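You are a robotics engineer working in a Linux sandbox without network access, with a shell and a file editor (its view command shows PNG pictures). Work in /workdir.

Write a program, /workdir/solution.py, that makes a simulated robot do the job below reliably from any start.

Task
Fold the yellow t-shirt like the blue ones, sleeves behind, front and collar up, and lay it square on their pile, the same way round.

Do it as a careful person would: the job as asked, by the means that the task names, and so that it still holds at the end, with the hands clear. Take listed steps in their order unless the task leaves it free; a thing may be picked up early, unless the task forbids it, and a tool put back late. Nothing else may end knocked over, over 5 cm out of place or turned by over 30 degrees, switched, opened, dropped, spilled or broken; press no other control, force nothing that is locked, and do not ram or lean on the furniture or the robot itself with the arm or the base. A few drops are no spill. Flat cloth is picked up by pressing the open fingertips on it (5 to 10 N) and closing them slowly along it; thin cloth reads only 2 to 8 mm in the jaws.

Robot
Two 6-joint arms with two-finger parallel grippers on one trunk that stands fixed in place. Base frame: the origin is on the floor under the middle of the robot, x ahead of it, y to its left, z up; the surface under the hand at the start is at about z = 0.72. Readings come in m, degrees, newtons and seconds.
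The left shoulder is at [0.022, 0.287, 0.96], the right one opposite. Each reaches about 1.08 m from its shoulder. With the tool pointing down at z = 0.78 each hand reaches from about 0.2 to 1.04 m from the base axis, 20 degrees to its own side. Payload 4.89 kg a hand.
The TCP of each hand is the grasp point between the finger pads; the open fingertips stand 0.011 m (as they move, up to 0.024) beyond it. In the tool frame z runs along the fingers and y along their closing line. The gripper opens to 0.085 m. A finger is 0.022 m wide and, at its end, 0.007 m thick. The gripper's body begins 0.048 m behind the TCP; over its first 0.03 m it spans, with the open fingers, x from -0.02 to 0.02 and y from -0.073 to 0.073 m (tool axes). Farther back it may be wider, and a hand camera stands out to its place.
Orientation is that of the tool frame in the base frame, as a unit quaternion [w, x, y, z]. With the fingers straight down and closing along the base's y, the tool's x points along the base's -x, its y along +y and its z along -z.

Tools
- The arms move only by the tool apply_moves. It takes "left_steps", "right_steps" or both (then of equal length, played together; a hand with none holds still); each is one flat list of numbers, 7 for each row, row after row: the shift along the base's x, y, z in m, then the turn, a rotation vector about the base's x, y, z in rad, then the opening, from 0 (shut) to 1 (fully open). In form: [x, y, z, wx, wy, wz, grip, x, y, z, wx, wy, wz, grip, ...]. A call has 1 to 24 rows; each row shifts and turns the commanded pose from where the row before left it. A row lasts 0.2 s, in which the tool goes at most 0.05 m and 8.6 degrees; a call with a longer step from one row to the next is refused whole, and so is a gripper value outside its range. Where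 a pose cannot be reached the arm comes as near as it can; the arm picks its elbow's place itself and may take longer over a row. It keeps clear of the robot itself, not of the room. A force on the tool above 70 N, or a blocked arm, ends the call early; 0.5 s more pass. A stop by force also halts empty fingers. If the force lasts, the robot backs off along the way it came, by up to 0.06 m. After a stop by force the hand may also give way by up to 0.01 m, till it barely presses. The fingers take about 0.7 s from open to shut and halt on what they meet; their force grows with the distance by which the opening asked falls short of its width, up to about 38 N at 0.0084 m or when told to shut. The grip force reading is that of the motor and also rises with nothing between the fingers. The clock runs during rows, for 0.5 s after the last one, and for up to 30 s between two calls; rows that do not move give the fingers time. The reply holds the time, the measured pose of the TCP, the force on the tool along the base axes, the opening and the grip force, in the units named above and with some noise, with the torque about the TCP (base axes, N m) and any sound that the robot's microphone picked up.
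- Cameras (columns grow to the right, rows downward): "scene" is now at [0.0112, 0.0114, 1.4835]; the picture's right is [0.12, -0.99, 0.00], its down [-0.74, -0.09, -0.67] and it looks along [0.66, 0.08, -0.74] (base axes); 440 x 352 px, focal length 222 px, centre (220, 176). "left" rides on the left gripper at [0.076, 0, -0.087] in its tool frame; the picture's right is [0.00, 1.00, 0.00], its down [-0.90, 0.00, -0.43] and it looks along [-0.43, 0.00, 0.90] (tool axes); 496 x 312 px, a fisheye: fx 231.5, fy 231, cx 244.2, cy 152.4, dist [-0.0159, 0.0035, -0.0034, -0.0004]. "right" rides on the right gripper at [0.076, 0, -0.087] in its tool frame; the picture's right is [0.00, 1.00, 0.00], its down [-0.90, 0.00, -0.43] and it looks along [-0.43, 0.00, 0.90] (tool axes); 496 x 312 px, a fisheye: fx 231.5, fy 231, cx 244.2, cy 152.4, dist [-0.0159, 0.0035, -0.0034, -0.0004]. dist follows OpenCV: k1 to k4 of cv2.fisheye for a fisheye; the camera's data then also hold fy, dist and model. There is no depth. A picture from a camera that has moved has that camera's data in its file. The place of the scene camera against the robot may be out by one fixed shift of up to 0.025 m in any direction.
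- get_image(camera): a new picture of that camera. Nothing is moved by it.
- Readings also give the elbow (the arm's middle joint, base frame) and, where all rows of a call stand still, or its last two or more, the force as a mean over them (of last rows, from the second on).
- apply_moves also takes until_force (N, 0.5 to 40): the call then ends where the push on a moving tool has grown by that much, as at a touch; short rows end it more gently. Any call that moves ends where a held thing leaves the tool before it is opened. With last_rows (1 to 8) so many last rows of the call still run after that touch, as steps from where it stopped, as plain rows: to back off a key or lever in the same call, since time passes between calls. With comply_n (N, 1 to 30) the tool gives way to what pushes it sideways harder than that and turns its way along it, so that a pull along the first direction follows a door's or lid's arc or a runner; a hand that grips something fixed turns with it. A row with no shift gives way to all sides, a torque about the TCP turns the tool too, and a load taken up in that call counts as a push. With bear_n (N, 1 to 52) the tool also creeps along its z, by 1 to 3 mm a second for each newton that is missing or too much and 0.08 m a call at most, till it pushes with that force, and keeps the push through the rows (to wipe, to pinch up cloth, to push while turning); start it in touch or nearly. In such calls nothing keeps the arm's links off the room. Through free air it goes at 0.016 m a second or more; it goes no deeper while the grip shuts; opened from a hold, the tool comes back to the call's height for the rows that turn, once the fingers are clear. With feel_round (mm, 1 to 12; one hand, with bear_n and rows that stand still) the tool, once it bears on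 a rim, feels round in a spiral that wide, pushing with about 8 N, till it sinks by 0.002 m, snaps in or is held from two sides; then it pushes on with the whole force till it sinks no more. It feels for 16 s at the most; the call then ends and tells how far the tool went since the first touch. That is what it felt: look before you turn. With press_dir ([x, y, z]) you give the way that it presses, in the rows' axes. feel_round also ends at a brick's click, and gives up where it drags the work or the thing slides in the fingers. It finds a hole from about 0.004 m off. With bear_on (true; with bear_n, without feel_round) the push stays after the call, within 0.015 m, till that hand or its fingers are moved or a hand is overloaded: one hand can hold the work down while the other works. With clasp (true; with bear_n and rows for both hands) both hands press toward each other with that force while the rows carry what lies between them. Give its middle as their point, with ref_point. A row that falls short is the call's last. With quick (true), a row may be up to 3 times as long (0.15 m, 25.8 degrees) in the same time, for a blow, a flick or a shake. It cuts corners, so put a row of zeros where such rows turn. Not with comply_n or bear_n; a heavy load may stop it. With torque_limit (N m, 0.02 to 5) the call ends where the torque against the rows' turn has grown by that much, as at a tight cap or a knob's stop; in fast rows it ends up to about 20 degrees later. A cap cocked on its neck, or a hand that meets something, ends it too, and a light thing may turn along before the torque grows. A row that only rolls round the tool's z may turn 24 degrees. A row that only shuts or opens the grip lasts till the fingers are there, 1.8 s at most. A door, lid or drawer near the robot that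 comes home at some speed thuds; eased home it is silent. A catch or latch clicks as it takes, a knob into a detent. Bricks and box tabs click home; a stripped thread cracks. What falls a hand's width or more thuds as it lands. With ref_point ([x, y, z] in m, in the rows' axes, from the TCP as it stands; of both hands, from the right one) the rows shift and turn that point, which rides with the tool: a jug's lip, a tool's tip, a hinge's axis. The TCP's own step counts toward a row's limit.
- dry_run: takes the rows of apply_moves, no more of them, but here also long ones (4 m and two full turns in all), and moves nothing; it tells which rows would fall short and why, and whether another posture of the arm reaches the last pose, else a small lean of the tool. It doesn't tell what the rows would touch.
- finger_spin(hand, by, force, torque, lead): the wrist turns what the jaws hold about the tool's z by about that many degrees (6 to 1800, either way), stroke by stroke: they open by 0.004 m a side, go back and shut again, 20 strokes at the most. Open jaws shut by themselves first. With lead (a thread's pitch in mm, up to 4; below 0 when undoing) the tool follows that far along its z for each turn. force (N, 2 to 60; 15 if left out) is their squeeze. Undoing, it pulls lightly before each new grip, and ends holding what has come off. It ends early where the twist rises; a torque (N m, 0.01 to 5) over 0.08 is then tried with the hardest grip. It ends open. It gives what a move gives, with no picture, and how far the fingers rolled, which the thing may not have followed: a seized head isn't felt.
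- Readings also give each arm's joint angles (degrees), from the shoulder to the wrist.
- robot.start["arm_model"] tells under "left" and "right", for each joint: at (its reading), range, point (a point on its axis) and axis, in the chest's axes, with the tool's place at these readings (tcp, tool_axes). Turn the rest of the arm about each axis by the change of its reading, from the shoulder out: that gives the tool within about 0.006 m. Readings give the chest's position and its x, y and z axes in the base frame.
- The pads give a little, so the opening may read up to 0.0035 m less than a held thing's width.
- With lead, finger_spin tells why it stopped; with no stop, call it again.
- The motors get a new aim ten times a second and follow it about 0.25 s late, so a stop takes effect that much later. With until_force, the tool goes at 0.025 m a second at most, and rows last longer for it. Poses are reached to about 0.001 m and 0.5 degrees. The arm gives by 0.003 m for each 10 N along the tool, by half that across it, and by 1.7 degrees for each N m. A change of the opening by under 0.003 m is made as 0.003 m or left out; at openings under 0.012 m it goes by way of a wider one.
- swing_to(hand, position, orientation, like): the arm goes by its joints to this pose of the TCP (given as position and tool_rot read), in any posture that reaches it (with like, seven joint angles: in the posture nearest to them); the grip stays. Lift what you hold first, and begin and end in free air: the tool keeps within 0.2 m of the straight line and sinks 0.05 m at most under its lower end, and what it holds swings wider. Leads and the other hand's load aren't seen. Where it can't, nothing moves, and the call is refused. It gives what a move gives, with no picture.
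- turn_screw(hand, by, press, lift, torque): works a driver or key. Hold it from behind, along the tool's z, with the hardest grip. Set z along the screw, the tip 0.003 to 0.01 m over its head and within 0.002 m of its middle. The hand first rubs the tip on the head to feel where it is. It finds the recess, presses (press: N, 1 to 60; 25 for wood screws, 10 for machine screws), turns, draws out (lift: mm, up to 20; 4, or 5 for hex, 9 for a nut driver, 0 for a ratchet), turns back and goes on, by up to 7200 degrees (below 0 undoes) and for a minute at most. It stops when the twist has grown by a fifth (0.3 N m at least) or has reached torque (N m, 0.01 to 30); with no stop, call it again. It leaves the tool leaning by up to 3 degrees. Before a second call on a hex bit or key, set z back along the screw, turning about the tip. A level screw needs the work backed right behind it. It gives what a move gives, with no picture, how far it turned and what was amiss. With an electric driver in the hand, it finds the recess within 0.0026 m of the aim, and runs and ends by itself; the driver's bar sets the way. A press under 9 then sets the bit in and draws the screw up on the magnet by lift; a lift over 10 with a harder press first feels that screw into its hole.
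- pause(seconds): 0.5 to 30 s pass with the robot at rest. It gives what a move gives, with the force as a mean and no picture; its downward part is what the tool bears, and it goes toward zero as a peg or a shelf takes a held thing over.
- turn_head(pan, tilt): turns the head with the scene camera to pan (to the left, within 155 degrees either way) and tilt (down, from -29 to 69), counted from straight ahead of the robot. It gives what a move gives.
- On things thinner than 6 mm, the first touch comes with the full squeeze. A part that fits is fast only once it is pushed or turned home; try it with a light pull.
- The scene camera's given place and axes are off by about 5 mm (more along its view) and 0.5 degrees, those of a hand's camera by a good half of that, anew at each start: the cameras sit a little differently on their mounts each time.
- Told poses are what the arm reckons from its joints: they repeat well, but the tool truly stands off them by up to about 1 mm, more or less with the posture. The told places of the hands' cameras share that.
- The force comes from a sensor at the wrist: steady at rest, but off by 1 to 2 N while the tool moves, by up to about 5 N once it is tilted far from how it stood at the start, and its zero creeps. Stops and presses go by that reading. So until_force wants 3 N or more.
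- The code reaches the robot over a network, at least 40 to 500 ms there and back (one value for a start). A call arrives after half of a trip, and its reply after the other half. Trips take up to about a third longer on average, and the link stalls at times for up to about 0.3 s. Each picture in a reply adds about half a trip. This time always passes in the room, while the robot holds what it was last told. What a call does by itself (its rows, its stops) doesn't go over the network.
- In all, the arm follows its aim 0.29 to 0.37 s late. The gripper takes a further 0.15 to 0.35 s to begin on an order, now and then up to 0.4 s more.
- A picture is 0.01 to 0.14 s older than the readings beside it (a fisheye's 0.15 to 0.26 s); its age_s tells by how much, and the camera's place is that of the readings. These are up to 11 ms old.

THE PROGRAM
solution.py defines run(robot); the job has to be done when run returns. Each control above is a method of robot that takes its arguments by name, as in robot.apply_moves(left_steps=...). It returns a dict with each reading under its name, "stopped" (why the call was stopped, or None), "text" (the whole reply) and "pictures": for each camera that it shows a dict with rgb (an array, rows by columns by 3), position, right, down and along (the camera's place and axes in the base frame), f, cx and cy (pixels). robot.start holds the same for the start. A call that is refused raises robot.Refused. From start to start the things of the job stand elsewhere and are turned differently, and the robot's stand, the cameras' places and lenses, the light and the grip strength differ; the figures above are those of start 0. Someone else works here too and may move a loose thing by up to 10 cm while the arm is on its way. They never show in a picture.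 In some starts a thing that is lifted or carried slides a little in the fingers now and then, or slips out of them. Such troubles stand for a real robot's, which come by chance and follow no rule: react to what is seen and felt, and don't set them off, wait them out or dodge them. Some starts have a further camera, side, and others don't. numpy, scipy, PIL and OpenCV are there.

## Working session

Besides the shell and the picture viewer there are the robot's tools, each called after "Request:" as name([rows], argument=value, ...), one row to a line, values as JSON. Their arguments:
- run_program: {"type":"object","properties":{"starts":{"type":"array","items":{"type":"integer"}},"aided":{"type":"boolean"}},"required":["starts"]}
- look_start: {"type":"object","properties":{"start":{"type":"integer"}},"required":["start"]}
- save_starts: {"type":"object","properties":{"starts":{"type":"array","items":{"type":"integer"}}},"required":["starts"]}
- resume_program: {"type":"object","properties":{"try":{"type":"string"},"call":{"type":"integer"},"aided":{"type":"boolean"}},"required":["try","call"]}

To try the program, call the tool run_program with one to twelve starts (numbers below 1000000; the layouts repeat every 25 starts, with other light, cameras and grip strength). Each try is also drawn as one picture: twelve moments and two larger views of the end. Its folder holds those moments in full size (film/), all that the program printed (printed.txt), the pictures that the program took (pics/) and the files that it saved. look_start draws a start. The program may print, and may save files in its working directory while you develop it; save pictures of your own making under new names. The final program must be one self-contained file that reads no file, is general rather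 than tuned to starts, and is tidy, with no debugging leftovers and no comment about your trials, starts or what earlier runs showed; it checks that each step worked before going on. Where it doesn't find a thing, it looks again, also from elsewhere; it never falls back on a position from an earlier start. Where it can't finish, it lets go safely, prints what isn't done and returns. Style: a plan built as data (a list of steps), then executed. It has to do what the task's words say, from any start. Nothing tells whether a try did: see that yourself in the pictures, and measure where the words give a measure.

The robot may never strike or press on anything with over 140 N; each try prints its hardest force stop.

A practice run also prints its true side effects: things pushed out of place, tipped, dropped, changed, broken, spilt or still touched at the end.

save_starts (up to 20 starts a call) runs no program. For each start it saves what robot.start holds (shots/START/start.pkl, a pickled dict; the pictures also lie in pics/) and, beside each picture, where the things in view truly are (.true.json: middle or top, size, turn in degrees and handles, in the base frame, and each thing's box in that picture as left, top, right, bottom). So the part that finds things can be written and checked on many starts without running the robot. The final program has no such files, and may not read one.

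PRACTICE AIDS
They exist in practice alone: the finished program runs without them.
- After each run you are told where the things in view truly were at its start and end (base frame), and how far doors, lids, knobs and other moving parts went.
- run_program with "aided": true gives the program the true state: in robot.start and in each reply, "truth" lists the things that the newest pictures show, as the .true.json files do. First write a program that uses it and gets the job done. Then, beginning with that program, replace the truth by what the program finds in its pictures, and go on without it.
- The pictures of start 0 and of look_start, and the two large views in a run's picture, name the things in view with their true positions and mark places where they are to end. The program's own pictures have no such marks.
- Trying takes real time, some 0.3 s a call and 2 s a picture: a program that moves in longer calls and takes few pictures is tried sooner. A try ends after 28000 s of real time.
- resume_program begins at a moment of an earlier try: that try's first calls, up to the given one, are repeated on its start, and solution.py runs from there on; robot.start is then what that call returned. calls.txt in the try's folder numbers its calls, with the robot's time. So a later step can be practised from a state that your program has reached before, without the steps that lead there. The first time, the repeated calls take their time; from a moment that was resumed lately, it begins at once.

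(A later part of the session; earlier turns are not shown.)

```bash
cd /workdir; cat src/e_plans.py src/b_room.py
```

```text
# ---------------------------------------------------------------- judging the shirt

def face_up(match):
    return max(score for name, score in match.strokes.items() if "front neck" in name) > 0.3


def side_reach(sheet, shirt, side, y):
    """How far the cloth reaches to one side of the shirt's middle line."""
    return sheet.extent(shirt.place(0, y), side * left_of(shirt.ahead))


def shoulders_free(sheet, yoke):
    """Whether both shoulder seams lie on the outline, with the sleeves joining on."""
    return yoke.score > 0.6 and sheet.area > 0.055 and all(
        yoke.strokes["shoulder", side] > 0.45 and norm(sheet.outline - yoke.place(side * SHOULDER[0], SHOULDER[1])).min() < 0.014
        for side in (1, -1))


def middle_at(sheet, shirt, ys):
    """How far the middle of the cloth lies to the left of the shirt's middle line, at these distances from the collar."""
    return np.median([side_reach(sheet, shirt, 1, y) - side_reach(sheet, shirt, -1, y) for y in ys]) / 2


def shirt_frame(neck, waist):
    ahead = unit(neck - waist)
    return Frame(neck + NECK[1] * ahead, ahead)


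def flat_shirt(sheet, yoke):
    """The shirt's frame if its body lies spread out and smooth, else None; sleeves and corners may be turned in."""
    shirt = shirt_frame(yoke.place(*NECK), yoke.place(middle_at(sheet, yoke, (0.28, WAIST, 0.34)), WAIST))
    panel = shirt.place(*np.meshgrid(np.linspace(-0.1, 0.1, 40), np.linspace(0.04, 0.39, 70)))
    reach = [side_reach(sheet, shirt, side, y) for side in (1, -1) for y in (0.11, 0.15, 0.22, 0.28, 0.34)]
    ends = np.array([sheet.extent(shirt.place(x, 0), -shirt.ahead) for x in (-0.09, -0.03, 0.03, 0.09)])
    spread = (yoke.score > 0.63 and yoke.strokes["collar"] > 0.6 and shirt.ahead @ yoke.ahead > 0.985
              and np.abs(ends - LENGTH).max() < 0.029 and sheet.creases(panel) < 0.022 and min(reach) > HALF_WIDTH - 0.024)
    return shirt if spread else None


def shoulder_grips(yoke):
    return pair_up([Grip(yoke.place(side * SHOULDER[0], SHOULDER[1]), -yoke.ahead) for side in (1, -1)])


def end_grips(sheet, frame, xs, y, **style):
    """Two grips, at these x, on the cloth's end beyond `y`."""
    starts = [frame.place(x, y) for x in xs]
    return pair_up([Grip(start - sheet.extent(start, -frame.ahead) * frame.ahead, frame.ahead, **style) for start in starts])


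def hem_grips(sheet, tail):
    """Grips on the hem's corners: across the hem if it faces the robot, else from the sides."""
    if tail.ahead @ tail.place(*HEM) > 0:
        xs = [side * np.clip(side_reach(sheet, tail, side, LENGTH - 0.025) - 0.018, 0.095, HALF_WIDTH - 0.026) for side in (1, -1)]
        return end_grips(sheet, tail, xs, LENGTH - 0.06)
    return pair_up([Grip(tail.place(side * HALF_WIDTH, LENGTH - 0.025), -side * left_of(tail.ahead)) for side in (1, -1)])


def can_take(grips):
    spots = {hand: grip.edge for hand, grip in grips.items()}
    return pair_effort(spots) < 1.6 and splay_needed(spots, 0.03) < 1


def side_effort(shirt, side, hand):
    """How awkward it is to fold a side with its cuff in this hand and its hem in the other."""
    holds = {hand: CUFF, OTHER[hand]: SIDE_END}
    edges, ends = ({hand: shirt.place(side * (x + share * (0.2 - 2 * x)), y) for hand, (x, y) in holds.items()} for share in (0, 1))
    return sum(pinch_effort(hand, edges[hand], -side * left_of(shirt.ahead)) + effort(hand, ends[hand]) for hand in HANDS) + sum(
        5 * over(np.abs(wrap(bearing(spots["left"] - spots["right"]) - np.pi / 2)), 1.92) for spots in (edges, ends))


def lone_effort(shirt, side, hand):
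    """How awkward it is to fold a side with one hand, which makes a less even crease than two."""
    return 1.5 + sum(pinch_effort(hand, shirt.place(side * x, y), -side * left_of(shirt.ahead)) for x, y in (CUFF, SIDE_END))


def faults(sheet, packet, pile):
    """What keeps a folded shirt from looking like those on the pile."""
    collar = Tracer(sheet).find(FOLDED_NECKLINE, NECK, packet.ahead, slack=0.15)
    x, y = packet.local(collar.place(*NECK))
    top = packet.place(*np.meshgrid(np.linspace(-0.07, 0.07, 30), np.linspace(-0.02, 0.09, 24)))
    tests = {"its size is off": max(abs(packet.width - pile.width), abs(packet.length - pile.length - 0.002)) > 0.023,
             "something sticks out": packet.distance(sheet.outline).max() > 0.015,
             "it is not square": sheet.area < 0.885 * packet.width * packet.length,
             "its top is creased": sheet.creases(top) > 0.05,
             "its collar does not show in the middle": not face_up(collar) or abs(x) > 0.02 or y > -0.06}
    return [fault for fault, found in tests.items() if found]


# ---------------------------------------------------------------- the way onto the pile

CORNER_BITE, TOW_LENGTH = 0.045, 0.16


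@dataclass
class Aim:
    """A shirt towed by a corner falls short `aside` and `along`, and trails `slew` nearer its length than its diagonal."""
    aside: float = 0.005
    along: float = 0.006
    slew: float = 0.14

    def course(self, packet, side):
        return bearing(packet.fold_corner(side) - packet.origin) + side * self.slew

    def corrected(self, packet, pile, side):
        x, y = pile.local(packet.place(side * 0.065, 0.08))
        misses = np.array([0.065 - side * x, 0.08 - y, side * wrap(bearing(pile.ahead) - bearing(packet.ahead))])
        return Aim(*([*vars(self).values()] + 0.7 * np.clip(misses, [-0.03, -0.03, -0.2], [0.03, 0.03, 0.2])))


def plan_approach(cell, packet, hand, side, aim):
    """Where the folded shirt has to lie to be drawn onto the pile by this corner of its fold: frame and cost.

    Best is straight behind the pile's opposite corner; where that is out of reach it starts from further round."""
    goal = replace(packet, origin=cell.pile.origin, ahead=cell.pile.ahead)
    diagonal = goal.fold_corner(side) - goal.origin
    swing, gap, veer = (values.ravel() for values in np.meshgrid(
        np.radians(np.arange(-100, 101, 5)), np.arange(0.05, 0.2, 0.015), np.radians(np.arange(-60, 61, 5))))
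    tip = goal.origin - diagonal - gap[:, None] * heading(bearing(diagonal) + swing)
    course = heading(bearing(diagonal) + veer)
    start = replace(packet, origin=tip - norm(diagonal) * course, ahead=heading(bearing(goal.ahead) + veer))
    lean = over(lean_needed(hand, tip), 0)
    knuckle = tip + 0.02 * course - 0.2 * over(lean, 0.1)[:, None] * outward(hand, tip)
    astray = dot(tip - goal.fold_corner(side), left_of(heading(aim.course(goal, side))))
    cost = (2 * veer ** 2 + 40 * astray ** 2 + 2 * gap + pinch_effort(hand, tip, -course) + 4 * lean ** 2
            + effort(hand, tip - 0.08 * course) + 40 * over(0.03, cell.pile.distance(knuckle)))
    for x in (-0.5, 0, 0.5):
        for y in (-0.5, 0, 0.5):
            cost += 30 * over(0.0, cell.room(start.place(x * packet.width, y * packet.length)))
    best = cost.argmin()
    return replace(start, origin=start.origin[best], ahead=start.ahead[best]), cost[best]


def plan_retreat(cell, packet, hand):
    """By which corner of its fold the shirt is drawn off the pile, and to which frame."""
    options = []
    for side in (1, -1):
        corner = packet.fold_corner(side)
        for turn in np.radians(np.arange(-80, 81, 5)):
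            way = heading(bearing(corner - packet.origin) + turn)
            tip = corner + 0.33 * way
            goal = replace(packet, origin=tip - norm(corner - packet.origin) * way, ahead=heading(bearing(packet.ahead) + turn))
            cost = (turn ** 2 + effort(hand, tip) + effort(hand, goal.origin) + pinch_effort(hand, corner, unit(packet.origin - corner))
                    + 30 * over(0.02, cell.table.margin(tip)) + 30 * over(0.1, cell.room(goal.origin)))
            options.append((cost, side, goal))
    return min(options, key=lambda option: option[0])[1:]


def plan_slide(cell, hand, packet, start):
    """The spot to press, the stops on its way and their cost: turn while clear of the pile, then go straight."""
    inset = np.clip(radius(hand, start.origin) - 0.9, 0, 0.06)
    pressed = start.local(start.origin - inset * outward(hand, start.origin))
    spot, end = packet.place(*pressed), start.place(*pressed)
    via = Grid(packet.origin, 0.6, 0.03).xy.reshape(-1, 2)
    cost = norm(via - packet.origin) + norm(via - start.origin) + 0.5 * over(0.3, norm(via - packet.origin)) * 0.2
    for share in np.linspace(0.2, 1, 5):
        turning, going = packet.origin + share * (via - packet.origin), start.origin + share * (via - start.origin)
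        cost += 20 * (over(0.165, cell.pile.distance(turning)) + over(0.1, cell.table.margin(turning))
                      + over(radius(hand, turning), 0.88) + over(0.38, np.minimum(radius(hand, turning), radius(hand, going))))
        for x, y in ((-1, -1), (-1, 0), (-1, 1), (0, -1), (0, 1), (1, -1), (1, 0), (1, 1)):
            rim = going + start.place(x * packet.width / 2, y * packet.length / 2) - start.origin
            cost += 20 * (over(0.015, cell.pile.distance(rim)) + over(-0.03, cell.table.margin(rim)))
    turn = wrap(bearing(start.ahead) - bearing(packet.ahead))
    return spot, [(via[cost.argmin()] + end - start.origin, turn), (end, turn)], cost.min()


def plan_tow(hand, begin, first, end, last):
    """The path for a held corner after which the shirt, trailing like a cart, has turned from one bearing to another."""
    lead, tail, steer_in, steer_out = (values.reshape(-1, 1) for values in np.meshgrid(
        *[[0.04, 0.08, 0.13, 0.19]] * 2, np.radians(np.arange(-50, 51, 10)), np.radians(np.arange(-40, 41, 2.5))))
    s = np.linspace(0, 1, 30)[:, None]
    paths = ((1 - s) ** 3 * begin + 3 * s * (1 - s) ** 2 * (begin + lead[..., None] * heading(first + steer_in))
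             + 3 * s ** 2 * (1 - s) * (end - tail[..., None] * heading(last + steer_out)) + s ** 3 * end)
    steps = np.diff(paths, axis=1)
    lengths, ways, courses = norm(steps), bearing(steps), np.full(paths.shape[:2], first)
    for i in range(len(s) - 1):
        courses[:, i + 1] = courses[:, i] + np.sin(ways[:, i] - courses[:, i]) * lengths[:, i] / TOW_LENGTH
    steering = wrap(ways - courses[:, :-1])
    best = (0.3 * lengths.sum(1) + ((steering ** 2 + 4 * steering ** 4) * lengths).sum(1)
            + 60 * wrap(courses[:, -1] - last) ** 2 + 20 * over(radius(hand, paths).max(1), 1.0)).argmin()
    run = np.concatenate([[0], np.cumsum(lengths[best])])
    stations = np.linspace(0, run[-1], int(run[-1] / 0.025) + 2)
    path = np.stack([np.interp(stations, run, values) for values in paths[best].T], -1)
    return stations, path, np.interp(stations, run, courses[best])


# ---------------------------------------------------------------- finding the table

@dataclass
class Table:
    """A rectangle: `inward` points away from the robot; the limits are along it and along its left."""
    inward: np.ndarray
    near: float
    far: float
    right: float
    left: float

    def margin(self, xy):
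        """How far points lie inside the table's edge."""
        a, b = dot(xy, self.inward), dot(xy, left_of(self.inward))
        return np.minimum(np.minimum(a - self.near, self.far - a), np.minimum(b - self.right, self.left - b))


def extra_blue(rgb, valid):
    """Blueness over that of the grey surroundings, which takes out the camera's colour cast."""
    blue = blueness(rgb)
    return (blue - np.median(blue[valid])) * valid if valid.any() else np.zeros_like(blue)


def find_yellow(views):
    """Where the largest yellow thing lies, roughly; None if there is none."""
    grid = Grid(np.array([0.55, 0.0]), 1.1, 0.008)
    votes, seen = np.zeros((2, grid.size, grid.size))
    for view in views:
        rgb, valid = view.flattened(grid, 0.02)
        votes += valid & (yellowness(rgb) > 0.4)
        seen += valid
    blob = largest_blob(opened((votes >= 0.6 * np.maximum(seen, 1)) & (norm(grid.xy) < 1.25), 3))
    return grid.xy[blob].mean(0) if blob.sum() * grid.cell ** 2 > 0.004 else None


def find_table(views, inside):
    """The table's edges are the straight lines round a point on it that all views put in the same place."""
    grid = Grid(inside, 1.2, 0.005)
    slopes = []
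    for view in views:
        rgb, valid = view.flattened(grid, 0.0)
        things = opened((yellowness(rgb) > 0.4) | (extra_blue(rgb, valid & (norm(grid.xy - inside) < 0.4)) > 0.12), 3)
        things |= valid & (blueness(rgb) > np.median(blueness(rgb)[valid]) + 0.2) if valid.any() else False
        valid = ndimage.binary_erosion(valid, iterations=4) & ~ndimage.binary_dilation(things, iterations=8)
        shade = np.log(cv2.GaussianBlur(rgb, (0, 0), 1.2) + 10)
        shade = shade + 3 * (shade - shade.mean(-1, keepdims=True))
        gradient = np.stack([cv2.Sobel(shade, cv2.CV_32F, 1, 0), cv2.Sobel(shade, cv2.CV_32F, 0, 1)], -1)
        gradient = gradient @ grid.axes.astype(np.float32)
        gradient /= np.sqrt((gradient ** 2).sum((2, 3), keepdims=True)) + 0.25
        slopes.append((gradient[..., 0] * valid[..., None], gradient[..., 1] * valid[..., None], valid.astype(np.float32)))

    def evidence(normal, offsets, spread):
        xy = inside + offsets[:, None, None] * normal + spread[:, None] * left_of(normal)
        u, v = np.moveaxis(grid.pixel(xy).astype(np.float32), -1, 0)
        total, weight = np.zeros(len(offsets)), np.full(len(offsets), 0.3 * len(spread))
        for layers in slopes:
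            gx, gy, valid = (cv2.remap(layer, u, v, cv2.INTER_LINEAR) for layer in layers)
            count = valid.sum(1)
            total += np.sqrt(count * norm((gx * normal[0] + gy * normal[1]).sum(1)))
            weight += count
        return (total / weight) ** 2

    def first_line(normal, spread):
        offsets = np.arange(0.2, 1.1, 0.005)
        strength = evidence(normal, offsets, spread)
        peaks = (strength == ndimage.maximum_filter1d(strength, 7)) & (strength > max(0.1, 0.55 * strength.max()))
        return offsets[peaks.argmax()] if peaks.any() else None

    offsets, spread = np.arange(0.05, 0.45, 0.005), np.arange(-0.6, 0.6, 0.01)
    angles = bearing(inside) + np.radians(np.arange(-50, 50, 0.7))
    strength = np.array([evidence(-heading(angle), offsets, spread) for angle in angles])
    i, j = np.unravel_index(strength.argmax(), strength.shape)
    if strength[i, j] < 0.1:
        return None
    inward, near = heading(angles[i]), offsets[j]
    depth = np.arange(0.02 - near, 0.6 - near, 0.01)
    far = first_line(inward, spread)
    left, right = first_line(left_of(inward), -depth), first_line(-left_of(inward), depth)
    a, b = inside @ inward, inside @ left_of(inward)
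    return Table(inward, a - near, a + (far or 0.6 - near), b - (right or 0.55), b + (left or 0.55))


# ---------------------------------------------------------------- finding the pile

# What a folded shirt has beyond the straight edges of its top: its rounded sides and the points of its collar.
ROUNDING, COLLAR_OVERHANG = 0.008, 0.013


def find_blue(views, table):
    """Where the largest blue thing on the table lies, roughly; None if there is none."""
    grid = Grid(np.array([0.55, 0.0]), 1.2, 0.008)
    on_table = table.margin(grid.xy) > 0.02
    votes, seen = np.zeros((2, grid.size, grid.size))
    for view in views:
        rgb, valid = view.flattened(grid, 0.03)
        votes += extra_blue(rgb, valid & on_table) > 0.15
        seen += valid
    blob = largest_blob(opened(votes >= 0.6 * np.maximum(seen, 1), 5))
    return grid.xy[blob].mean(0) if blob.sum() * grid.cell ** 2 > 0.008 else None


def fit_box(grid, mask, ahead):
    """The rectangle along the straight parts of a blob's four edges, facing about `ahead`."""
    points = grid.xy[mask]
    angle = np.radians(cv2.minAreaRect((points * 1000).astype(np.float32))[2])
    frame = Frame(points.mean(0), heading(bearing(ahead) + wrap(angle - bearing(ahead), np.pi / 2)))
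    stations, steps = np.linspace(-0.065, 0.065, 14), np.arange(0, 0.3, 0.001)

    def edge(way):
        probes = frame.origin + stations[:, None, None] * left_of(way) + steps[:, None] * way
        return grid.sample(mask, probes).sum(1) * 0.001

    def slant(reach):
        return np.median((reach[7:] - reach[:7]) / (stations[7] - stations[0]))

    def edges():
        return [edge(heading(bearing(frame.ahead) + quarter * np.pi / 2)) for quarter in range(4)]

    frame.ahead = heading(bearing(frame.ahead) - np.mean([slant(reach) for reach in edges()]))
    top, left, bottom, right = (np.median(reach) for reach in edges())
    return Box(frame.place((left - right) / 2, (bottom - top) / 2), frame.ahead, left + right, top + bottom)


def pile_height(views, centre):
    """The height at which two views of the pile's top agree best."""
    grid = Grid(centre, 0.17, 0.002)

    def agreement(height):
        (a, seen_a), (b, seen_b) = (view.flattened(grid, height) for view in views)
        a, b = (blurred(np.log(over(rgb[..., 0], 0) + 10), 1) for rgb in (a, b))
        both = ndimage.binary_erosion(seen_a & seen_b, iterations=8)
        a, b = (np.tanh(30 * (shade - blurred(shade, 3)))[both] for shade in (a, b))
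        return a @ b / np.sqrt((a @ a) * (b @ b) + 1e-9)

    return max(np.arange(0.015, 0.1, 0.003), key=agreement)


def measure_pile(view, centre, height, table):
    """The top shirt of the pile, whose collar is its end with the most dark lines; None unless it is all in view."""
    grid = Grid(centre, 0.26, 0.002)
    (rgb, valid), (foot, _) = view.flattened(grid, height), view.flattened(grid, 0.3 * height)
    bare = valid & (table.margin(grid.xy) > 0.02) & (norm(grid.xy - centre) > 0.16) & (yellowness(rgb) < 0.3)
    if bare.sum() < 500:
        return None
    blue, low_blue = (blurred(blueness(colours * 150 / np.median(rgb[bare], 0)), 1) for colours in (rgb, foot))
    level = max(0.5 * np.percentile(blue[norm(grid.xy - centre) < 0.1], 75), 0.08)
    mask = ndimage.binary_fill_holes(largest_blob(opened((blue > level) & (low_blue > level) & valid, 5)))
    if mask.sum() * grid.cell ** 2 < 0.02 or not valid[ndimage.binary_dilation(mask, iterations=2)].all():
        return None
    box = fit_box(grid, mask, table.inward)
    box = box if box.length > box.width else fit_box(grid, mask, left_of(box.ahead))
    x, y = np.meshgrid(np.linspace(-0.05, 0.05, 30), np.linspace(0.03, 0.085, 20))
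    lines = np.abs(dark_lines(rgb, mask))
    ends = [grid.sample(lines, box.place(x, sign * y)).mean() for sign in (-1, 1)]
    ahead = box.ahead * np.sign(ends[0] - ends[1])
    return Box(box.origin + COLLAR_OVERHANG / 2 * ahead, ahead, box.width + ROUNDING,
               box.length + COLLAR_OVERHANG + ROUNDING / 4, height)
```

```bash
cd /workdir; cat src/c_sheet.py; cat dev/hooks.py dev/var.py dev/mk.sh dev/v.sh dev/sum.sh dev/ed.py; ls dev
```

```text
# ---------------------------------------------------------------- the shirt as seen from above

class Sheet:
    """A map of the yellow shirt, put together from several views."""

    def __init__(self, views, centre, table, height=0.004):
        self.grid = grid = Grid(np.asarray(centre, float), 0.44, 0.002)
        margin = table.margin(grid.xy)
        self.rgb, self.lines, total = 0, 0, np.zeros(margin.shape)
        for view in views:
            rgb, valid = view.flattened(grid, height)
            yellow = yellowness(rgb)
            bare = valid & (margin > 0.02) & (yellow < 0.3)
            if bare.sum() > 500:
                fade = np.minimum(cv2.distanceTransform(valid.astype(np.uint8), cv2.DIST_L2, 3) / 8, 1)
                weight = fade ** 4 * (view.sharpness(grid.xy) / 400) ** 10
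                rgb *= 150 / np.median(rgb[bare][::7], 0)
                self.rgb += weight[..., None] * rgb
                self.lines += weight * dark_lines(rgb, ndimage.binary_erosion(valid & (yellowness(rgb) > 0.4)))
                total += weight
        if not total.any():
            raise Setback("the table is not in sight")
        self.rgb, self.lines = self.rgb / (total[..., None] + 1e-30), self.lines / (total + 1e-30)
        yellow = (blurred(yellowness(self.rgb), 0.8) > 0.42) & (margin > -0.04)
        self.mask = ndimage.binary_fill_holes(largest_blob(opened(yellow, 3)))
        self.points = grid.xy[self.mask]
        self.area = len(self.points) * grid.cell ** 2
        if self.area < 0.004:
            raise Setback("the yellow shirt is not in sight")
        self.centre = self.points.mean(0)
        contour = max(cv2.findContours(self.mask.astype(np.uint8), cv2.RETR_EXTERNAL, cv2.CHAIN_APPROX_NONE)[0], key=len)
        self.outline = grid.place(contour[:, 0].astype(float))
        unknown = ndimage.binary_dilation(total == 0, iterations=3, border_value=1)
        self.hidden = self.outline[grid.sample(unknown, self.outline) > 0]

    def inward(self, tip):
        """The direction from a point of the outline into the cloth."""
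        return unit(self.points[norm(self.points - tip) < 0.04].mean(0) - tip)

    def cover(self, xy):
        """The share of these points that lie on the shirt."""
        return self.grid.sample(self.mask, xy).mean()

    def extent(self, start, way, breadth=0.006):
        """How far the shirt reaches from a point along a direction."""
        offsets = self.points - start
        return np.max((offsets @ way)[np.abs(offsets @ left_of(way)) < breadth], initial=0.0)

    def creases(self, xy):
        """The share of these points that lie on a crease."""
        return (self.grid.sample(np.abs(self.lines), xy) > 0.014).mean()


# ---------------------------------------------------------------- recognising parts of the shirt

LENGTH, HALF_WIDTH, SHOULDER = 0.43, 0.159, (0.125, 0.041)
SLEEVE = np.array([(0.137, 0.045), (0.248, 0.108), (0.203, 0.188), (0.162, 0.176)])
CUFF, SIDE_END = (0.236, 0.13), (HALF_WIDTH, 0.395)
FRONT_NECK = np.array([(0, 0.074), (0.02, 0.07), (0.037, 0.058), (0.05, 0.038), (0.057, 0.016)])
WAIST = 0.31
NECK, HEM = np.array([0.0, 0.03]), np.array([0.0, LENGTH])


class Stroke:
    """A line of the shirt's pattern: a "seam", an "edge" with the cloth on its right, or a "rim", which is either."""

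    def __init__(self, kind, weight, corners, side=1):
        corners = (np.array(corners) * [side, 1])[::side]
        run = np.concatenate([[0], np.cumsum(norm(np.diff(corners, axis=0)))])
        stations = np.linspace(0, run[-1], min(int(run[-1] / 0.009), 16) + 2)
        points = np.stack([np.interp(stations, run, values) for values in corners.T], -1)
        self.kind, self.weight = kind, weight
        self.points, self.normals = (points[1:] + points[:-1]) / 2, unit(np.diff(points, axis=0)) @ [[0, -1], [1, 0]]


def both_sides(name, kind, weight, corners):
    return {(name, side): Stroke(kind, weight, corners, side) for side in (1, -1)}


def across(kind, weight, corners):
    return Stroke(kind, weight, [*((-x, y) for x, y in corners[:0:-1]), *corners])


COLLAR = {"collar": across("rim", 0.15, [(0, 0.012), (0.025, 0.009), (0.046, 0.001)]),
          "back neck": across("seam", 0.2, [(0, 0.025), (0.025, 0.021), (0.042, 0.013)]),
          "front neck": across("seam", 0.2, FRONT_NECK)}
YOKE = {**COLLAR,
        **both_sides("shoulder", "rim", 0.175, [(0.056, 0.006), (0.137, 0.045)]),
        **both_sides("armhole", "seam", 0.15, [(0.134, 0.052), (0.128, 0.08), (0.130, 0.11), (0.14, 0.145)])}
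NECKLINE = {**COLLAR, **both_sides("shoulder", "rim", 0.125, [(0.054, 0.004), (0.08, 0.017)])}
FOLDED_NECKLINE = {**NECKLINE, **{("front neck", depth): across("seam", 0.05, FRONT_NECK * [1, depth]) for depth in (0.76, 0.88)}}
TAIL = {"hem": across("edge", 0.25, [(0, LENGTH), (-0.15, LENGTH)]),
        "stitch": across("seam", 0.3, [(0, LENGTH - 0.015), (0.15, LENGTH - 0.015)]),
        **both_sides("flank", "edge", 0.225, [(HALF_WIDTH, LENGTH - 0.15), (HALF_WIDTH, LENGTH - 0.01)])}


@dataclass
class Match(Frame):
    """Where a pattern fits, how well, and how well each of its strokes does."""
    score: float
    strokes: dict


class Tracer:
    """Finds patterns among the edges and seams of a sheet."""
    TURNS, PAD = 24, 112

    def __init__(self, sheet):
        rows, columns = np.nonzero(sheet.mask)
        window = np.s_[max(rows.min() - 8, 0):rows.max() + 8, max(columns.min() - 8, 0):columns.max() + 8]
        self.grid, self.corner = sheet.grid, np.array([window[1].start, window[0].start]) - self.PAD
        soft, lines = blurred(sheet.mask[window], 2.0), sheet.lines[window].astype(np.complex64)
        slope = (cv2.Sobel(soft, cv2.CV_32F, 0, 1) + 1j * cv2.Sobel(soft, cv2.CV_32F, 1, 0)) / 1.55
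        strength = np.abs(lines) + 1e-9
        edges, seams = [], []
        for turn in np.exp(-2j * np.pi * np.arange(self.TURNS) / self.TURNS).astype(np.complex64):
            edges.append(np.abs(slope) * over((slope * turn).real / (np.abs(slope) + 1e-9), 0) ** 8)
            along = (lines * turn * turn).real / strength
            seams.append(1.6 * blurred(np.minimum(strength / 0.011, 1) * along * along * along, 1.2))
        self.maps = {kind: np.pad(np.minimum(layers, 1), ((0, 0), (self.PAD,) * 2, (self.PAD,) * 2))
                     for kind, layers in (("edge", edges), ("seam", seams), ("rim", np.maximum(edges, seams)))}

    def layout(self, stroke, pivot, angle):
        """The layer of the maps and the offset in cells for each point of a stroke, turned about a pivot."""
        frame = Frame(np.zeros(2), heading(angle))
        layers = np.round(bearing(frame.place(*stroke.normals.T)) / (2 * np.pi) * self.TURNS).astype(int) % self.TURNS
        return layers, frame.place(*(stroke.points - pivot).T) @ self.grid.axes.T / self.grid.cell

    def find(self, pattern, pivot, ahead=None, slack=0.35):
        """The best fit of a pattern, whose strokes may each give a little; with `ahead`, only of about that bearing."""
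        angles = np.radians(np.arange(0, 360, 5)) if ahead is None else bearing(ahead) + np.arange(-slack, slack, 0.06)
        coarse = {kind: np.ascontiguousarray(maps[:, ::2, ::2]) for kind, maps in self.maps.items()}
        pad = self.PAD // 2
        height, width = np.array(coarse["edge"].shape[1:]) - 2 * pad
        fits = []
        for angle in angles:
            scores = {}
            for name, stroke in pattern.items():
                layers, offsets = self.layout(stroke, pivot, angle)
                total = np.zeros((height, width), np.float32)
                for layer, (u, v) in zip(layers, np.round(offsets / 2).astype(int) + pad):
                    total += coarse[stroke.kind][layer, v:v + height, u:u + width]
                scores[name] = total / len(layers)
            rigid = sum(stroke.weight * scores[name] for name, stroke in pattern.items())
            scores = {name: cv2.dilate(score, None) for name, score in scores.items()}
            supple = sum(stroke.weight * scores[name] for name, stroke in pattern.items())
            v, u = np.unravel_index((supple + 0.5 * rigid).argmax(), rigid.shape)
            fits.append((supple[v, u] + 0.5 * rigid[v, u], supple[v, u], angle, np.array([u, v]),
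                         {name: score[v, u] for name, score in scores.items()}))
        _, score, angle, cell, strokes = max(fits, key=lambda fit: fit[0])
        spot = Frame(self.grid.place(2.0 * (cell + pad) + self.corner), heading(angle))
        return Match(spot.place(*-pivot), spot.ahead, score, strokes)



# ======== development hooks
import pickle, time, traceback, builtins
np.set_printoptions(precision=3, suppress=True, linewidth=200)
def log(*a):
    with open('log.txt','a') as f: builtins.print(*a,file=f)
def print(*a): log('PRINT',*a); builtins.print(*a)
class Spy:
    def __init__(s,robot):
        s._r=robot; s.start=robot.start; s.Refused=robot.Refused; s.truth={}; s.n=0; s.t=robot.start.get('t',0); s.keep(robot.start); s.t0=time.time()
    def keep(s,rep):
        for t in rep.get('truth') or []:
            s.truth[t['name'] if 'size' not in t else 'pile%.2f'%t['centre'][2]]=t
    def __getattr__(s,name):
        f=getattr(s._r,name)
        def call(**kw):
            if s.t-s.start.get('t',0)>globals().get('LIMIT',1e9): raise TimeoutError
            try: rep=f(**kw)
            except s.Refused as e: log('REFUSED',str(e)[:300]); raise
            s.n+=1; s.keep(rep); s.t=rep.get('t',s.t)
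            who='/'.join(x.name for x in traceback.extract_stack()[-9:-1] if x.name not in('play','move','run','call','<module>','press','wrapped'))[-44:]
            if name=='get_image': log(' ',s.n,'pic',kw['camera'])
            else: log(' ',s.n,f"{s.t:.1f}",who,*[f"{h[0]}{np.array(rep[h+'_position'])} F{np.array(rep[h+'_force'])} o{rep[h+'_opening']*1000:.1f}" for h in HANDS if h+'_steps' in kw],(rep.get('stopped') or '')[:90],*[l[:170] for l in rep['text'].split('\n') if l and not l.startswith(('t:','left_','right_','chest','head','stopped')) and 'joints allow' not in l])
            return rep
        return call
    def shirt(s): return s.truth.get('yellow t-shirt')
SAVED=[0]; SPY=[None]
def save(cell,tag,views,**extra):
    SAVED[0]+=1; r=cell.robot
    log('SAVE',SAVED[0],tag,'call',r.n,{k:(np.round(v,3).tolist()) for k,v in (r.shirt() or {}).items() if k in('own_corners','lies_open','neck','top_z')})
    pickle.dump(dict(tag=tag,views=[(v.picture,v.camera,np.packbits(v.clear)) for v in views],truth=dict(r.truth),table=cell.table and vars(cell.table),pile=cell.pile and vars(cell.pile),reading={k:v for k,v in cell.arms.reading.items() if k not in('pictures','text')},n=r.n,state=dict(shirt=cell.shirt and {k:np.asarray(x).tolist() for k,x in vars(cell.shirt).items()},packet=cell.packet and {k:np.asarray(x).tolist() for k,x in vars(cell.packet).items()},hand=cell.hand,lead_side=cell.lead_side and int(cell.lead_side)),**extra),open(f'v{SAVED[0]:02d}_{tag}.pkl','wb'))
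def show(v):
    if isinstance(v,np.ndarray): return np.array2string(v) if v.size<9 else '..'
    if isinstance(v,(float,np.floating)): return f'{v:.3f}'
    if isinstance(v,Match): return f'M({show(v.origin)},{np.degrees(bearing(v.ahead)):.0f},s{v.score:.2f} '+' '.join(f'{(k if isinstance(k,str) else k[0])[:5]}{x:.2f}' for k,x in v.strokes.items())+')'
    if isinstance(v,Box): return f'B({show(v.origin)},{np.degrees(bearing(v.ahead)):.1f},{v.width:.3f}x{v.length:.3f},h{v.height:.3f})'
    if isinstance(v,Frame): return f'F({show(v.origin)},{np.degrees(bearing(v.ahead)):.1f})'
    if isinstance(v,(Lay,Grip,Table,Throw)): return type(v).__name__+'('+' '.join(f'{k}={show(x)}' for k,x in vars(v).items())+')'
    if isinstance(v,dict): return '{'+' '.join(f'{k}:{show(x)}' for k,x in v.items())+'}'
    if isinstance(v,(list,tuple)): return '['+' '.join(map(show,v))+']'
    return str(v) if isinstance(v,(str,int,bool,np.bool_,type(None))) else '_'
def watch(owner,name,args=True,result=True):
    f=owner[name] if isinstance(owner,dict) else getattr(owner,name)
    def wrapped(*a,**k):
        if args: log(f'> [{SPY[0].n} {SPY[0].t:.0f}s]',name,*[x for x in map(show,a) if x!='_'],show(k) if k else '')
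        out=f(*a,**k)
        if result: log('<',name,show(out))
        return out
    if isinstance(owner,dict): owner[name]=wrapped
    else: setattr(owner,name,wrapped)
    return wrapped
_sheet=Sheet.__init__
def _init(self,views,centre,table,height=0.004):
    self.views,self.level=list(views),height; _sheet(self,views,centre,table,height)
Sheet.__init__=_init
_see=Cell.see
def wrapped(self,*a,**k):
    out=_see(self,*a,**k); st=[x.name for x in traceback.extract_stack()[:-1] if x.name not in('wrapped','see_packet','see_in_place','lay_out')]
    save(self,st[-1],out.views,centre=out.grid.centre,level=out.level); log('  area %.3f hidden %d'%(out.area,len(out.hidden))); return out
Cell.see=wrapped
_packet=Job.see_packet
def wrapped(self,*a,**k): _packet(self,*a,**k); log('  PACKET',show(self.packet))
Job.see_packet=wrapped
_mp=measure_pile
def measure_pile(view,centre,height,table):
    out=_mp(view,centre,height,table); log('PILE',show(out),[(k,np.round(t['centre'],3).tolist(),round(t['yaw']+90,1)) for k,t in SPY[0].truth.items() if k.startswith('pile')]); return out
_ph=pile_height
def pile_height(views,centre):
    SAVED[0]+=0; pickle.dump(dict(views=[(v.picture,v.camera,np.packbits(v.clear)) for v in views],truth=dict(SPY[0].truth),table=None,centre=centre),open(f'pile{SPY[0].n}.pkl','wb')); return _ph(views,centre)
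def _setback(self,*a):
    Exception.__init__(self,*a); log('SETBACK',a,[f'{x.name}:{x.lineno}' for x in traceback.extract_stack()[-6:-1]])
Setback.__init__=_setback
for _n in WATCHED if 'WATCHED' in globals() else 'lay_by_end lay_by_far_tips trail pinch draw_off_pile fold_over slide hoist'.split(): watch(Job,_n,result=False)
_cs=Aim.corrected
def wrapped(*a): out=_cs(*a); log('AIM',out); return out
Aim.corrected=wrapped
watch(globals(),'plan_retreat',args=False)
for _n in ['pull_taut']: watch(Job,_n,args=False)
for _n in 'flat_shirt shoulders_free faults find_table plan_approach'.split(): watch(globals(),_n,args=False)
watch(Tracer,'find',args=False)
for _s in PLAN: _s.action_name=_s.action.__name__; _s.action=watch({_s.action.__name__:_s.action},_s.action.__name__,result=False)
_run=run
def run(robot):
    SPY[0]=spy=Spy(robot)
    try: (globals().get('experiment') or _run)(spy)
    except TimeoutError: print('time limit')
    except Exception: log(traceback.format_exc()); builtins.print(traceback.format_exc()[-900:])
    log('END',spy.n,spy.t); builtins.print('t',round(spy.t),'calls',spy.n)
LIMIT=270
_cs=PLAN[-1].action
def again(job):
    _cs(job)
    if not hasattr(job,'twice') and SPY[0].t<LIMIT-45:
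        job.twice=1; raise Setback('forced retry')
PLAN[-1].action=again
#!/bin/bash
cd /workdir; cat src/[a-z]_*.py dev/hooks.py "$@" > solution.py; python3 -m py_compile solution.py
#!/bin/bash
cd /workdir; echo "V=dict($2)" > /tmp/v.py; dev/mk.sh dev/exp.py /tmp/v.py dev/$1.py
#!/bin/bash
# compact summary of run logs: dev/sum.sh 024 [starts]
r=$1; shift
for d in $(if [ $# -gt 0 ]; then for s in "$@"; do echo runs/${r}_start$s; done; else ls -d runs/${r}_start* | sort -t t -k3 -n; fi); do
echo "== ${d#runs/}"
grep -E "^SETBACK|PACKET|^< .*faults \[.+\]|^END|REFUSED|Error|stopped in" $d/log.txt | grep -v "changed by as much" | sed -E "s/\['run.*//; s/\[.wrapped.*//; s/,h0.000//" | cut -c1-${W:-170}
done
A,B,C,D,E,F,Z=['/workdir/src/'+n for n in ('a_core.py','b_room.py','c_sheet.py','d_skills.py','e_plans.py','f_job.py','z_run.py')]
def sub(f,a,b,n=1):
    s=open(f).read(); assert s.count(a)>=1,(f,a); open(f,'w').write(s.replace(a,b) if n==0 else s.replace(a,b,n))
def between(f,a,b,new):
    s=open(f).read(); i=s.index(a); j=s.index(b,i+1); open(f,'w').write(s[:i]+new+s[j:])
after.sh
allmock.sh
ed.py
exp.py
hang.py
hooks.py
layouts.pkl
lib.py
lim.py
mk.sh
mock.py
mont.py
piles.pkl
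raw.py
res.py
sheets.py
sleeves.py
strip.py
sum.sh
t_edge.py
t_faults.py
t_feas.py
t_final.py
t_flat.py
t_lay.py
t_layouts.py
t_pile.py
t_pile0.py
t_plan.py
t_reach.py
t_rec.py
t_ridge.py
t_shear.py
t_table.py
t_two.py
tables.pkl
tow.py
v.sh
var.py
```

```bash
cd /workdir; cat dev/tow.py; echo ------; cat dev/exp.py | cut -c1-300; echo -----; cat bak/src_031/e_plans.py | sed -n 55,140p; echo ----; grep -n "def check_stack" -A40 bak/src_031/f_job.py; cat dev/allmock.sh; cat dev/t_layouts.py | head -60
```

```text
def experiment(robot):
    t,p,c,state=RES[min(RES,key=lambda k:abs(k-robot.start['t']))]; A=lambda v:{k:np.array(x) if isinstance(x,list) else x for k,x in v.items()}
    job=Job(robot); job.table=Table(**A(t)); job.pile=pile=Box(**A(p)); hand=job.hand=state['hand']; side=job.lead_side=state['lead_side']
    pk=Box(**A(state['packet'])); job.sheet=Sheet(job.shoot(hand),np.array(c),job.table,0.008); b=fit_box(job.sheet.grid,job.sheet.mask,pile.ahead); y=b.local(job.sheet.outline)[1]; job.packet=replace(b,origin=b.place(0,(y.min()+y.max())/2),length=np.ptp(y)); packet=job.packet; aim=job.aim
    P=dict(lift=0.09,bite=0.045,tilt=-0.2,rake=0.12,along=0.0,slew=0.14,cross=0,trace=0,end=0.0,slope=1.7,wipe=WIPE,up=0.004,open=0.03); P.update(V); builtins.print(V)
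    goal=Frame(pile.place(side*aim.aside,aim.along),pile.ahead)
    corner=packet.place(side*(packet.width/2-P['along']),packet.length/2)
    diagonal=unit(corner-packet.origin); turn=wrap(bearing(goal.ahead)-bearing(packet.ahead))
    edge=packet.origin+job.sheet.extent(packet.origin,diagonal,0.012)*diagonal
    def state(tag):
        y=robot.shirt(); nk=np.array(y['neck']); h1,h2=np.array(y['own_corners'][:2]); f=Frame(nk[:2],pile.ahead)
        builtins.print(tag,'hem rel neck',*[np.round(np.array(f.local(h[:2]))*[side*1e3,1e3]) for h in (h1,h2)],'grip',np.round(np.array(f.local(job.arms.position(hand)[:2]))*[side*1e3,1e3]),'z',np.round((np.array([nk[2],h1[2],h2[2]])-.72)*1e3))
    state('start')
    if P['cross']:
        way=left_of(diagonal)*P['cross']; mid=edge-P['bite']*diagonal
        job.pinch({hand:Grip(mid-0.03*way,way,0.05,rake=0.0,top=0.03,outside=0.02,turn=turn)})
    else: job.pinch({hand:Grip(edge,-diagonal,P['bite'],rake=P['rake'],top=0.03,turn=turn)})
    held=job.arms.pose[hand]; first=bearing(diagonal)+side*P['slew']
    stations,path,courses=plan_tow(hand,held.position[:2],first,goal.place(*packet.local(held.position[:2])),first+turn)
    rise=np.minimum(stations/0.1,1); left=stations[-1]-stations
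    levels=0.02+rise*(pile.height+np.minimum(P['lift'],P['slope']*left-0.004+P['end']))
    W=[{hand:dict(position=at(path[i],levels[i]),yaw=held.yaw+courses[i]-first,tilt=held.tilt+rise[i]*(P['tilt']*heading(courses[i])-held.tilt))} for i in range(1,len(path))]
    if P['trace']:
        job.shoot('scene',hand); state('pinch')
        for k in range(0,len(W),3):
            job.arms.move(*W[k:k+3]); job.shoot('scene',hand); state('s%d'%k)
    else: job.arms.move(*W)
    job.shoot(hand); state('held'); job.let_go([hand],{hand:P['wipe']*heading(courses[-1])})
    job.pending[2][hand]['position'][2]+=P['up']-0.004; job.pending[0][hand]['opening']=P['open']
    job.see_packet(pile.origin,pile.ahead,[hand],pile.height); state('end'); b=job.packet; X,Y=b.local(job.sheet.outline)
    builtins.print('box',np.round(np.array(pile.local(b.origin))*[side*1e3,1e3]),'%.1f'%np.degrees(wrap(bearing(b.ahead)-bearing(pile.ahead))),'w %.3f ext %.3f len %.3f out %.3f'%(b.width,np.ptp(X),np.ptp(Y),b.distance(job.sheet.outline).max()),faults(job.sheet,b,pile))
------

RES={196.3: ({'inward': [0.9999964497827576, 0.0026646616822269165], 'near': 0.5343311768149815, 'far': 1.2793311768149818, 'right': -0.8040741947294603, 'left': 0.6059258052705405}, {'origin': [0.843409227932058, -0.45624869203562823], 'ahead': [0.9780537702232143, 0.2083526398972568], 'width': 0.1
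def experiment(robot):
    t,p,c,state=RES[min(RES,key=lambda k:abs(k-robot.start['t']))]; A=lambda v:{k:np.array(x) if isinstance(x,list) else x for k,x in v.items()}
    job=Job(robot); job.table=Table(**A(t)); job.pile=Box(**A(p)); names=[s.action_name for s in PLAN]
    job.see(np.array(c))
    if 'draw_onto_pile' in ('brush_sleeves','fold_side'):
        tr=Tracer(job.sheet); y=tr.find(YOKE,NECK); job.shirt=flat_shirt(job.sheet,y)
    elif state:
        job.shirt=state['shirt'] and Frame(**A(state['shirt'])); job.packet=state['packet'] and Box(**A(state['packet'])); job.hand=state['hand']; job.lead_side=state['lead_side']
    i,j=names.index('draw_onto_pile'),len(names)-names[::-1].index('check_stack')
    try:
        for s in PLAN[i:j]: s.action(job,*s.arguments)
    except Setback as e: print('setback',e)
-----
    return pair_up([Grip(tail.place(side * HALF_WIDTH, LENGTH - 0.025), -side * left_of(tail.ahead)) for side in (1, -1)])


def can_take(grips):
    spots = {hand: grip.edge for hand, grip in grips.items()}
    return pair_effort(spots) < 1.6 and splay_needed(spots, 0.03) < 1


def side_effort(shirt, side, hand):
    """How awkward it is to fold a side with its cuff in this hand and its hem in the other."""
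    holds = {hand: CUFF, OTHER[hand]: SIDE_END}
    edges, ends = ({hand: shirt.place(side * (x + share * (0.2 - 2 * x)), y) for hand, (x, y) in holds.items()} for share in (0, 1))
    return sum(pinch_effort(hand, edges[hand], -side * left_of(shirt.ahead)) + effort(hand, ends[hand]) for hand in HANDS) + sum(
        5 * over(np.abs(wrap(bearing(spots["left"] - spots["right"]) - np.pi / 2)), 1.92) for spots in (edges, ends))


def lone_effort(shirt, side, hand):
    """How awkward it is to fold a side with one hand, which makes a less even crease than two."""
    return 1.5 + sum(pinch_effort(hand, shirt.place(side * x, y), -side * left_of(shirt.ahead)) for x, y in (CUFF, SIDE_END))


def fold_effort(hand, edge, inward):
    """How awkward it is to pinch a fold with the fingers square to it."""
    short = [strain(hand, at(edge, 0.01), lean * inward) + 0.01 * lean for lean in (0.1, 0.25, 0.4)]
    return effort(hand, edge) + 200 * np.min(short, 0)


def shape_faults(sheet, packet, pile, slack=0.0):
    """What keeps the outline of a folded shirt from being like that of those on the pile."""
    tests = {"its size is off": max(abs(packet.width - pile.width), abs(packet.length - pile.length)) > 0.023 + slack,
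             "something sticks out": packet.distance(sheet.outline).max() > 0.015 + slack,
             "it is not square": sheet.area < (0.885 - 4 * slack) * packet.width * packet.length}
    return [fault for fault, found in tests.items() if found]


def front_faults(sheet, packet):
    """What is amiss with the top of a folded shirt that should lie front up."""
    collar = Tracer(sheet).find(FOLDED_NECKLINE, NECK, packet.ahead, slack=0.15)
    x, y = packet.local(collar.place(*NECK))
    top = packet.place(*np.meshgrid(np.linspace(-0.07, 0.07, 30), np.linspace(-0.02, 0.09, 24)))
    tests = {"its top is creased": sheet.creases(top) > 0.05,
             "its collar does not show in the middle": not face_up(collar) or abs(x) > 0.02 or y > -0.06}
    return [fault for fault, found in tests.items() if found]


def misfit(sheet, packet, pile):
    """How far the farthest edge or corner of a folded shirt is from that of the pile."""
    half, signs = np.array([pile.width, pile.length]) / 2, np.array([(-1, -1), (-1, 1), (1, 1), (1, -1)])
    outline = np.transpose(pile.local(sheet.outline))
    corners = np.transpose(pile.local(packet.place(*(signs * [packet.width, packet.length] / 2).T)))
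    return np.abs([outline.max(0) - half, outline.min(0) + half, *(corners - signs * half)]).max()


def blue_showing(sheet, packet):
    """Whether much of the pile shows beside a folded shirt on it."""
    outside = packet.distance(sheet.grid.xy)
    return ((blueness(sheet.rgb) > 0.2) & (outside > 0.03) & (outside < 0.1)).sum() * sheet.grid.cell ** 2 > 0.001
----
#!/bin/bash
cd /workdir; rm -f /tmp/mk_*.txt; i=0
for g in "$@"; do i=$((i+1)); OMP_NUM_THREADS=1 timeout 560 python dev/mock.py $g > /tmp/mk_$i.txt 2>&1 & done; wait
cat /tmp/mk_*.txt | cut -c1-150 | tr '\n' '|' | sed 's/==/\n/g; s/The yellow shirt lies folded on the pile./OK/g; s/Could not see that it lies square: the shirt does not lie square on the pile./SQ/g' | cut -c1-500
exec(open('/workdir/dev/lib.py').read())
import json
L={}
for n in range(25):
    st=pickle.load(open(f'shots/{n}/start.pkl','rb'))
    th={}
    for f in glob.glob(f'shots/{n}/pics/*.true.json'):
        for t in json.load(open(f))['things']: th[t['name']+str(round(t['centre'][2],2) if 'blue' in t['name'] else '')]=t
    views=[View(st['pictures'][c],c,st) for c in ('scene','left','right')]
    heap=find_yellow(views); tb=find_table(views,heap)
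    b=[t for k,t in th.items() if 'blue' in k]; b=max(b,key=lambda t:t['centre'][2]) if b else None
    others=[k for k in th if 'blue' not in k and 'yellow' not in k]
    if b is None: print(n,'no pile',heap); continue
    c=np.array(b['centre'][:2]); an=np.radians(b['yaw']+90); ah=heading(an); h='right' if norm(c-BASE['right'][:2])<norm(c-BASE['left'][:2])+0.15 else 'left'
    out=[]
    for sg in (1,-1):
        d=unit(0.229*ah+sg*0.189*left_of(ah)); s=c+0.29*d
        out.append([round(min(norm(s-BASE[k][:2]) for k in HANDS),2),round(min(norm(s-0.105*d-BASE[k][:2]) for k in HANDS),2)])
    L[n]=dict(heap=heap,table=tb and vars(tb),pile=c,ahead=ah)
    print(n,'heap',heap.round(2),'tab',tb and (round(np.degrees(bearing(tb.inward))),round(tb.near,2),round(tb.far,2),round(tb.right,2),round(tb.left,2)),'pile',c,round(np.degrees(wrap(an))),'farleft',out[0],'farright',out[1],'other',round(max(norm(c-BASE[k][:2]) for k in HANDS),2),others)
pickle.dump(L,open('dev/layouts.pkl','wb'))
```

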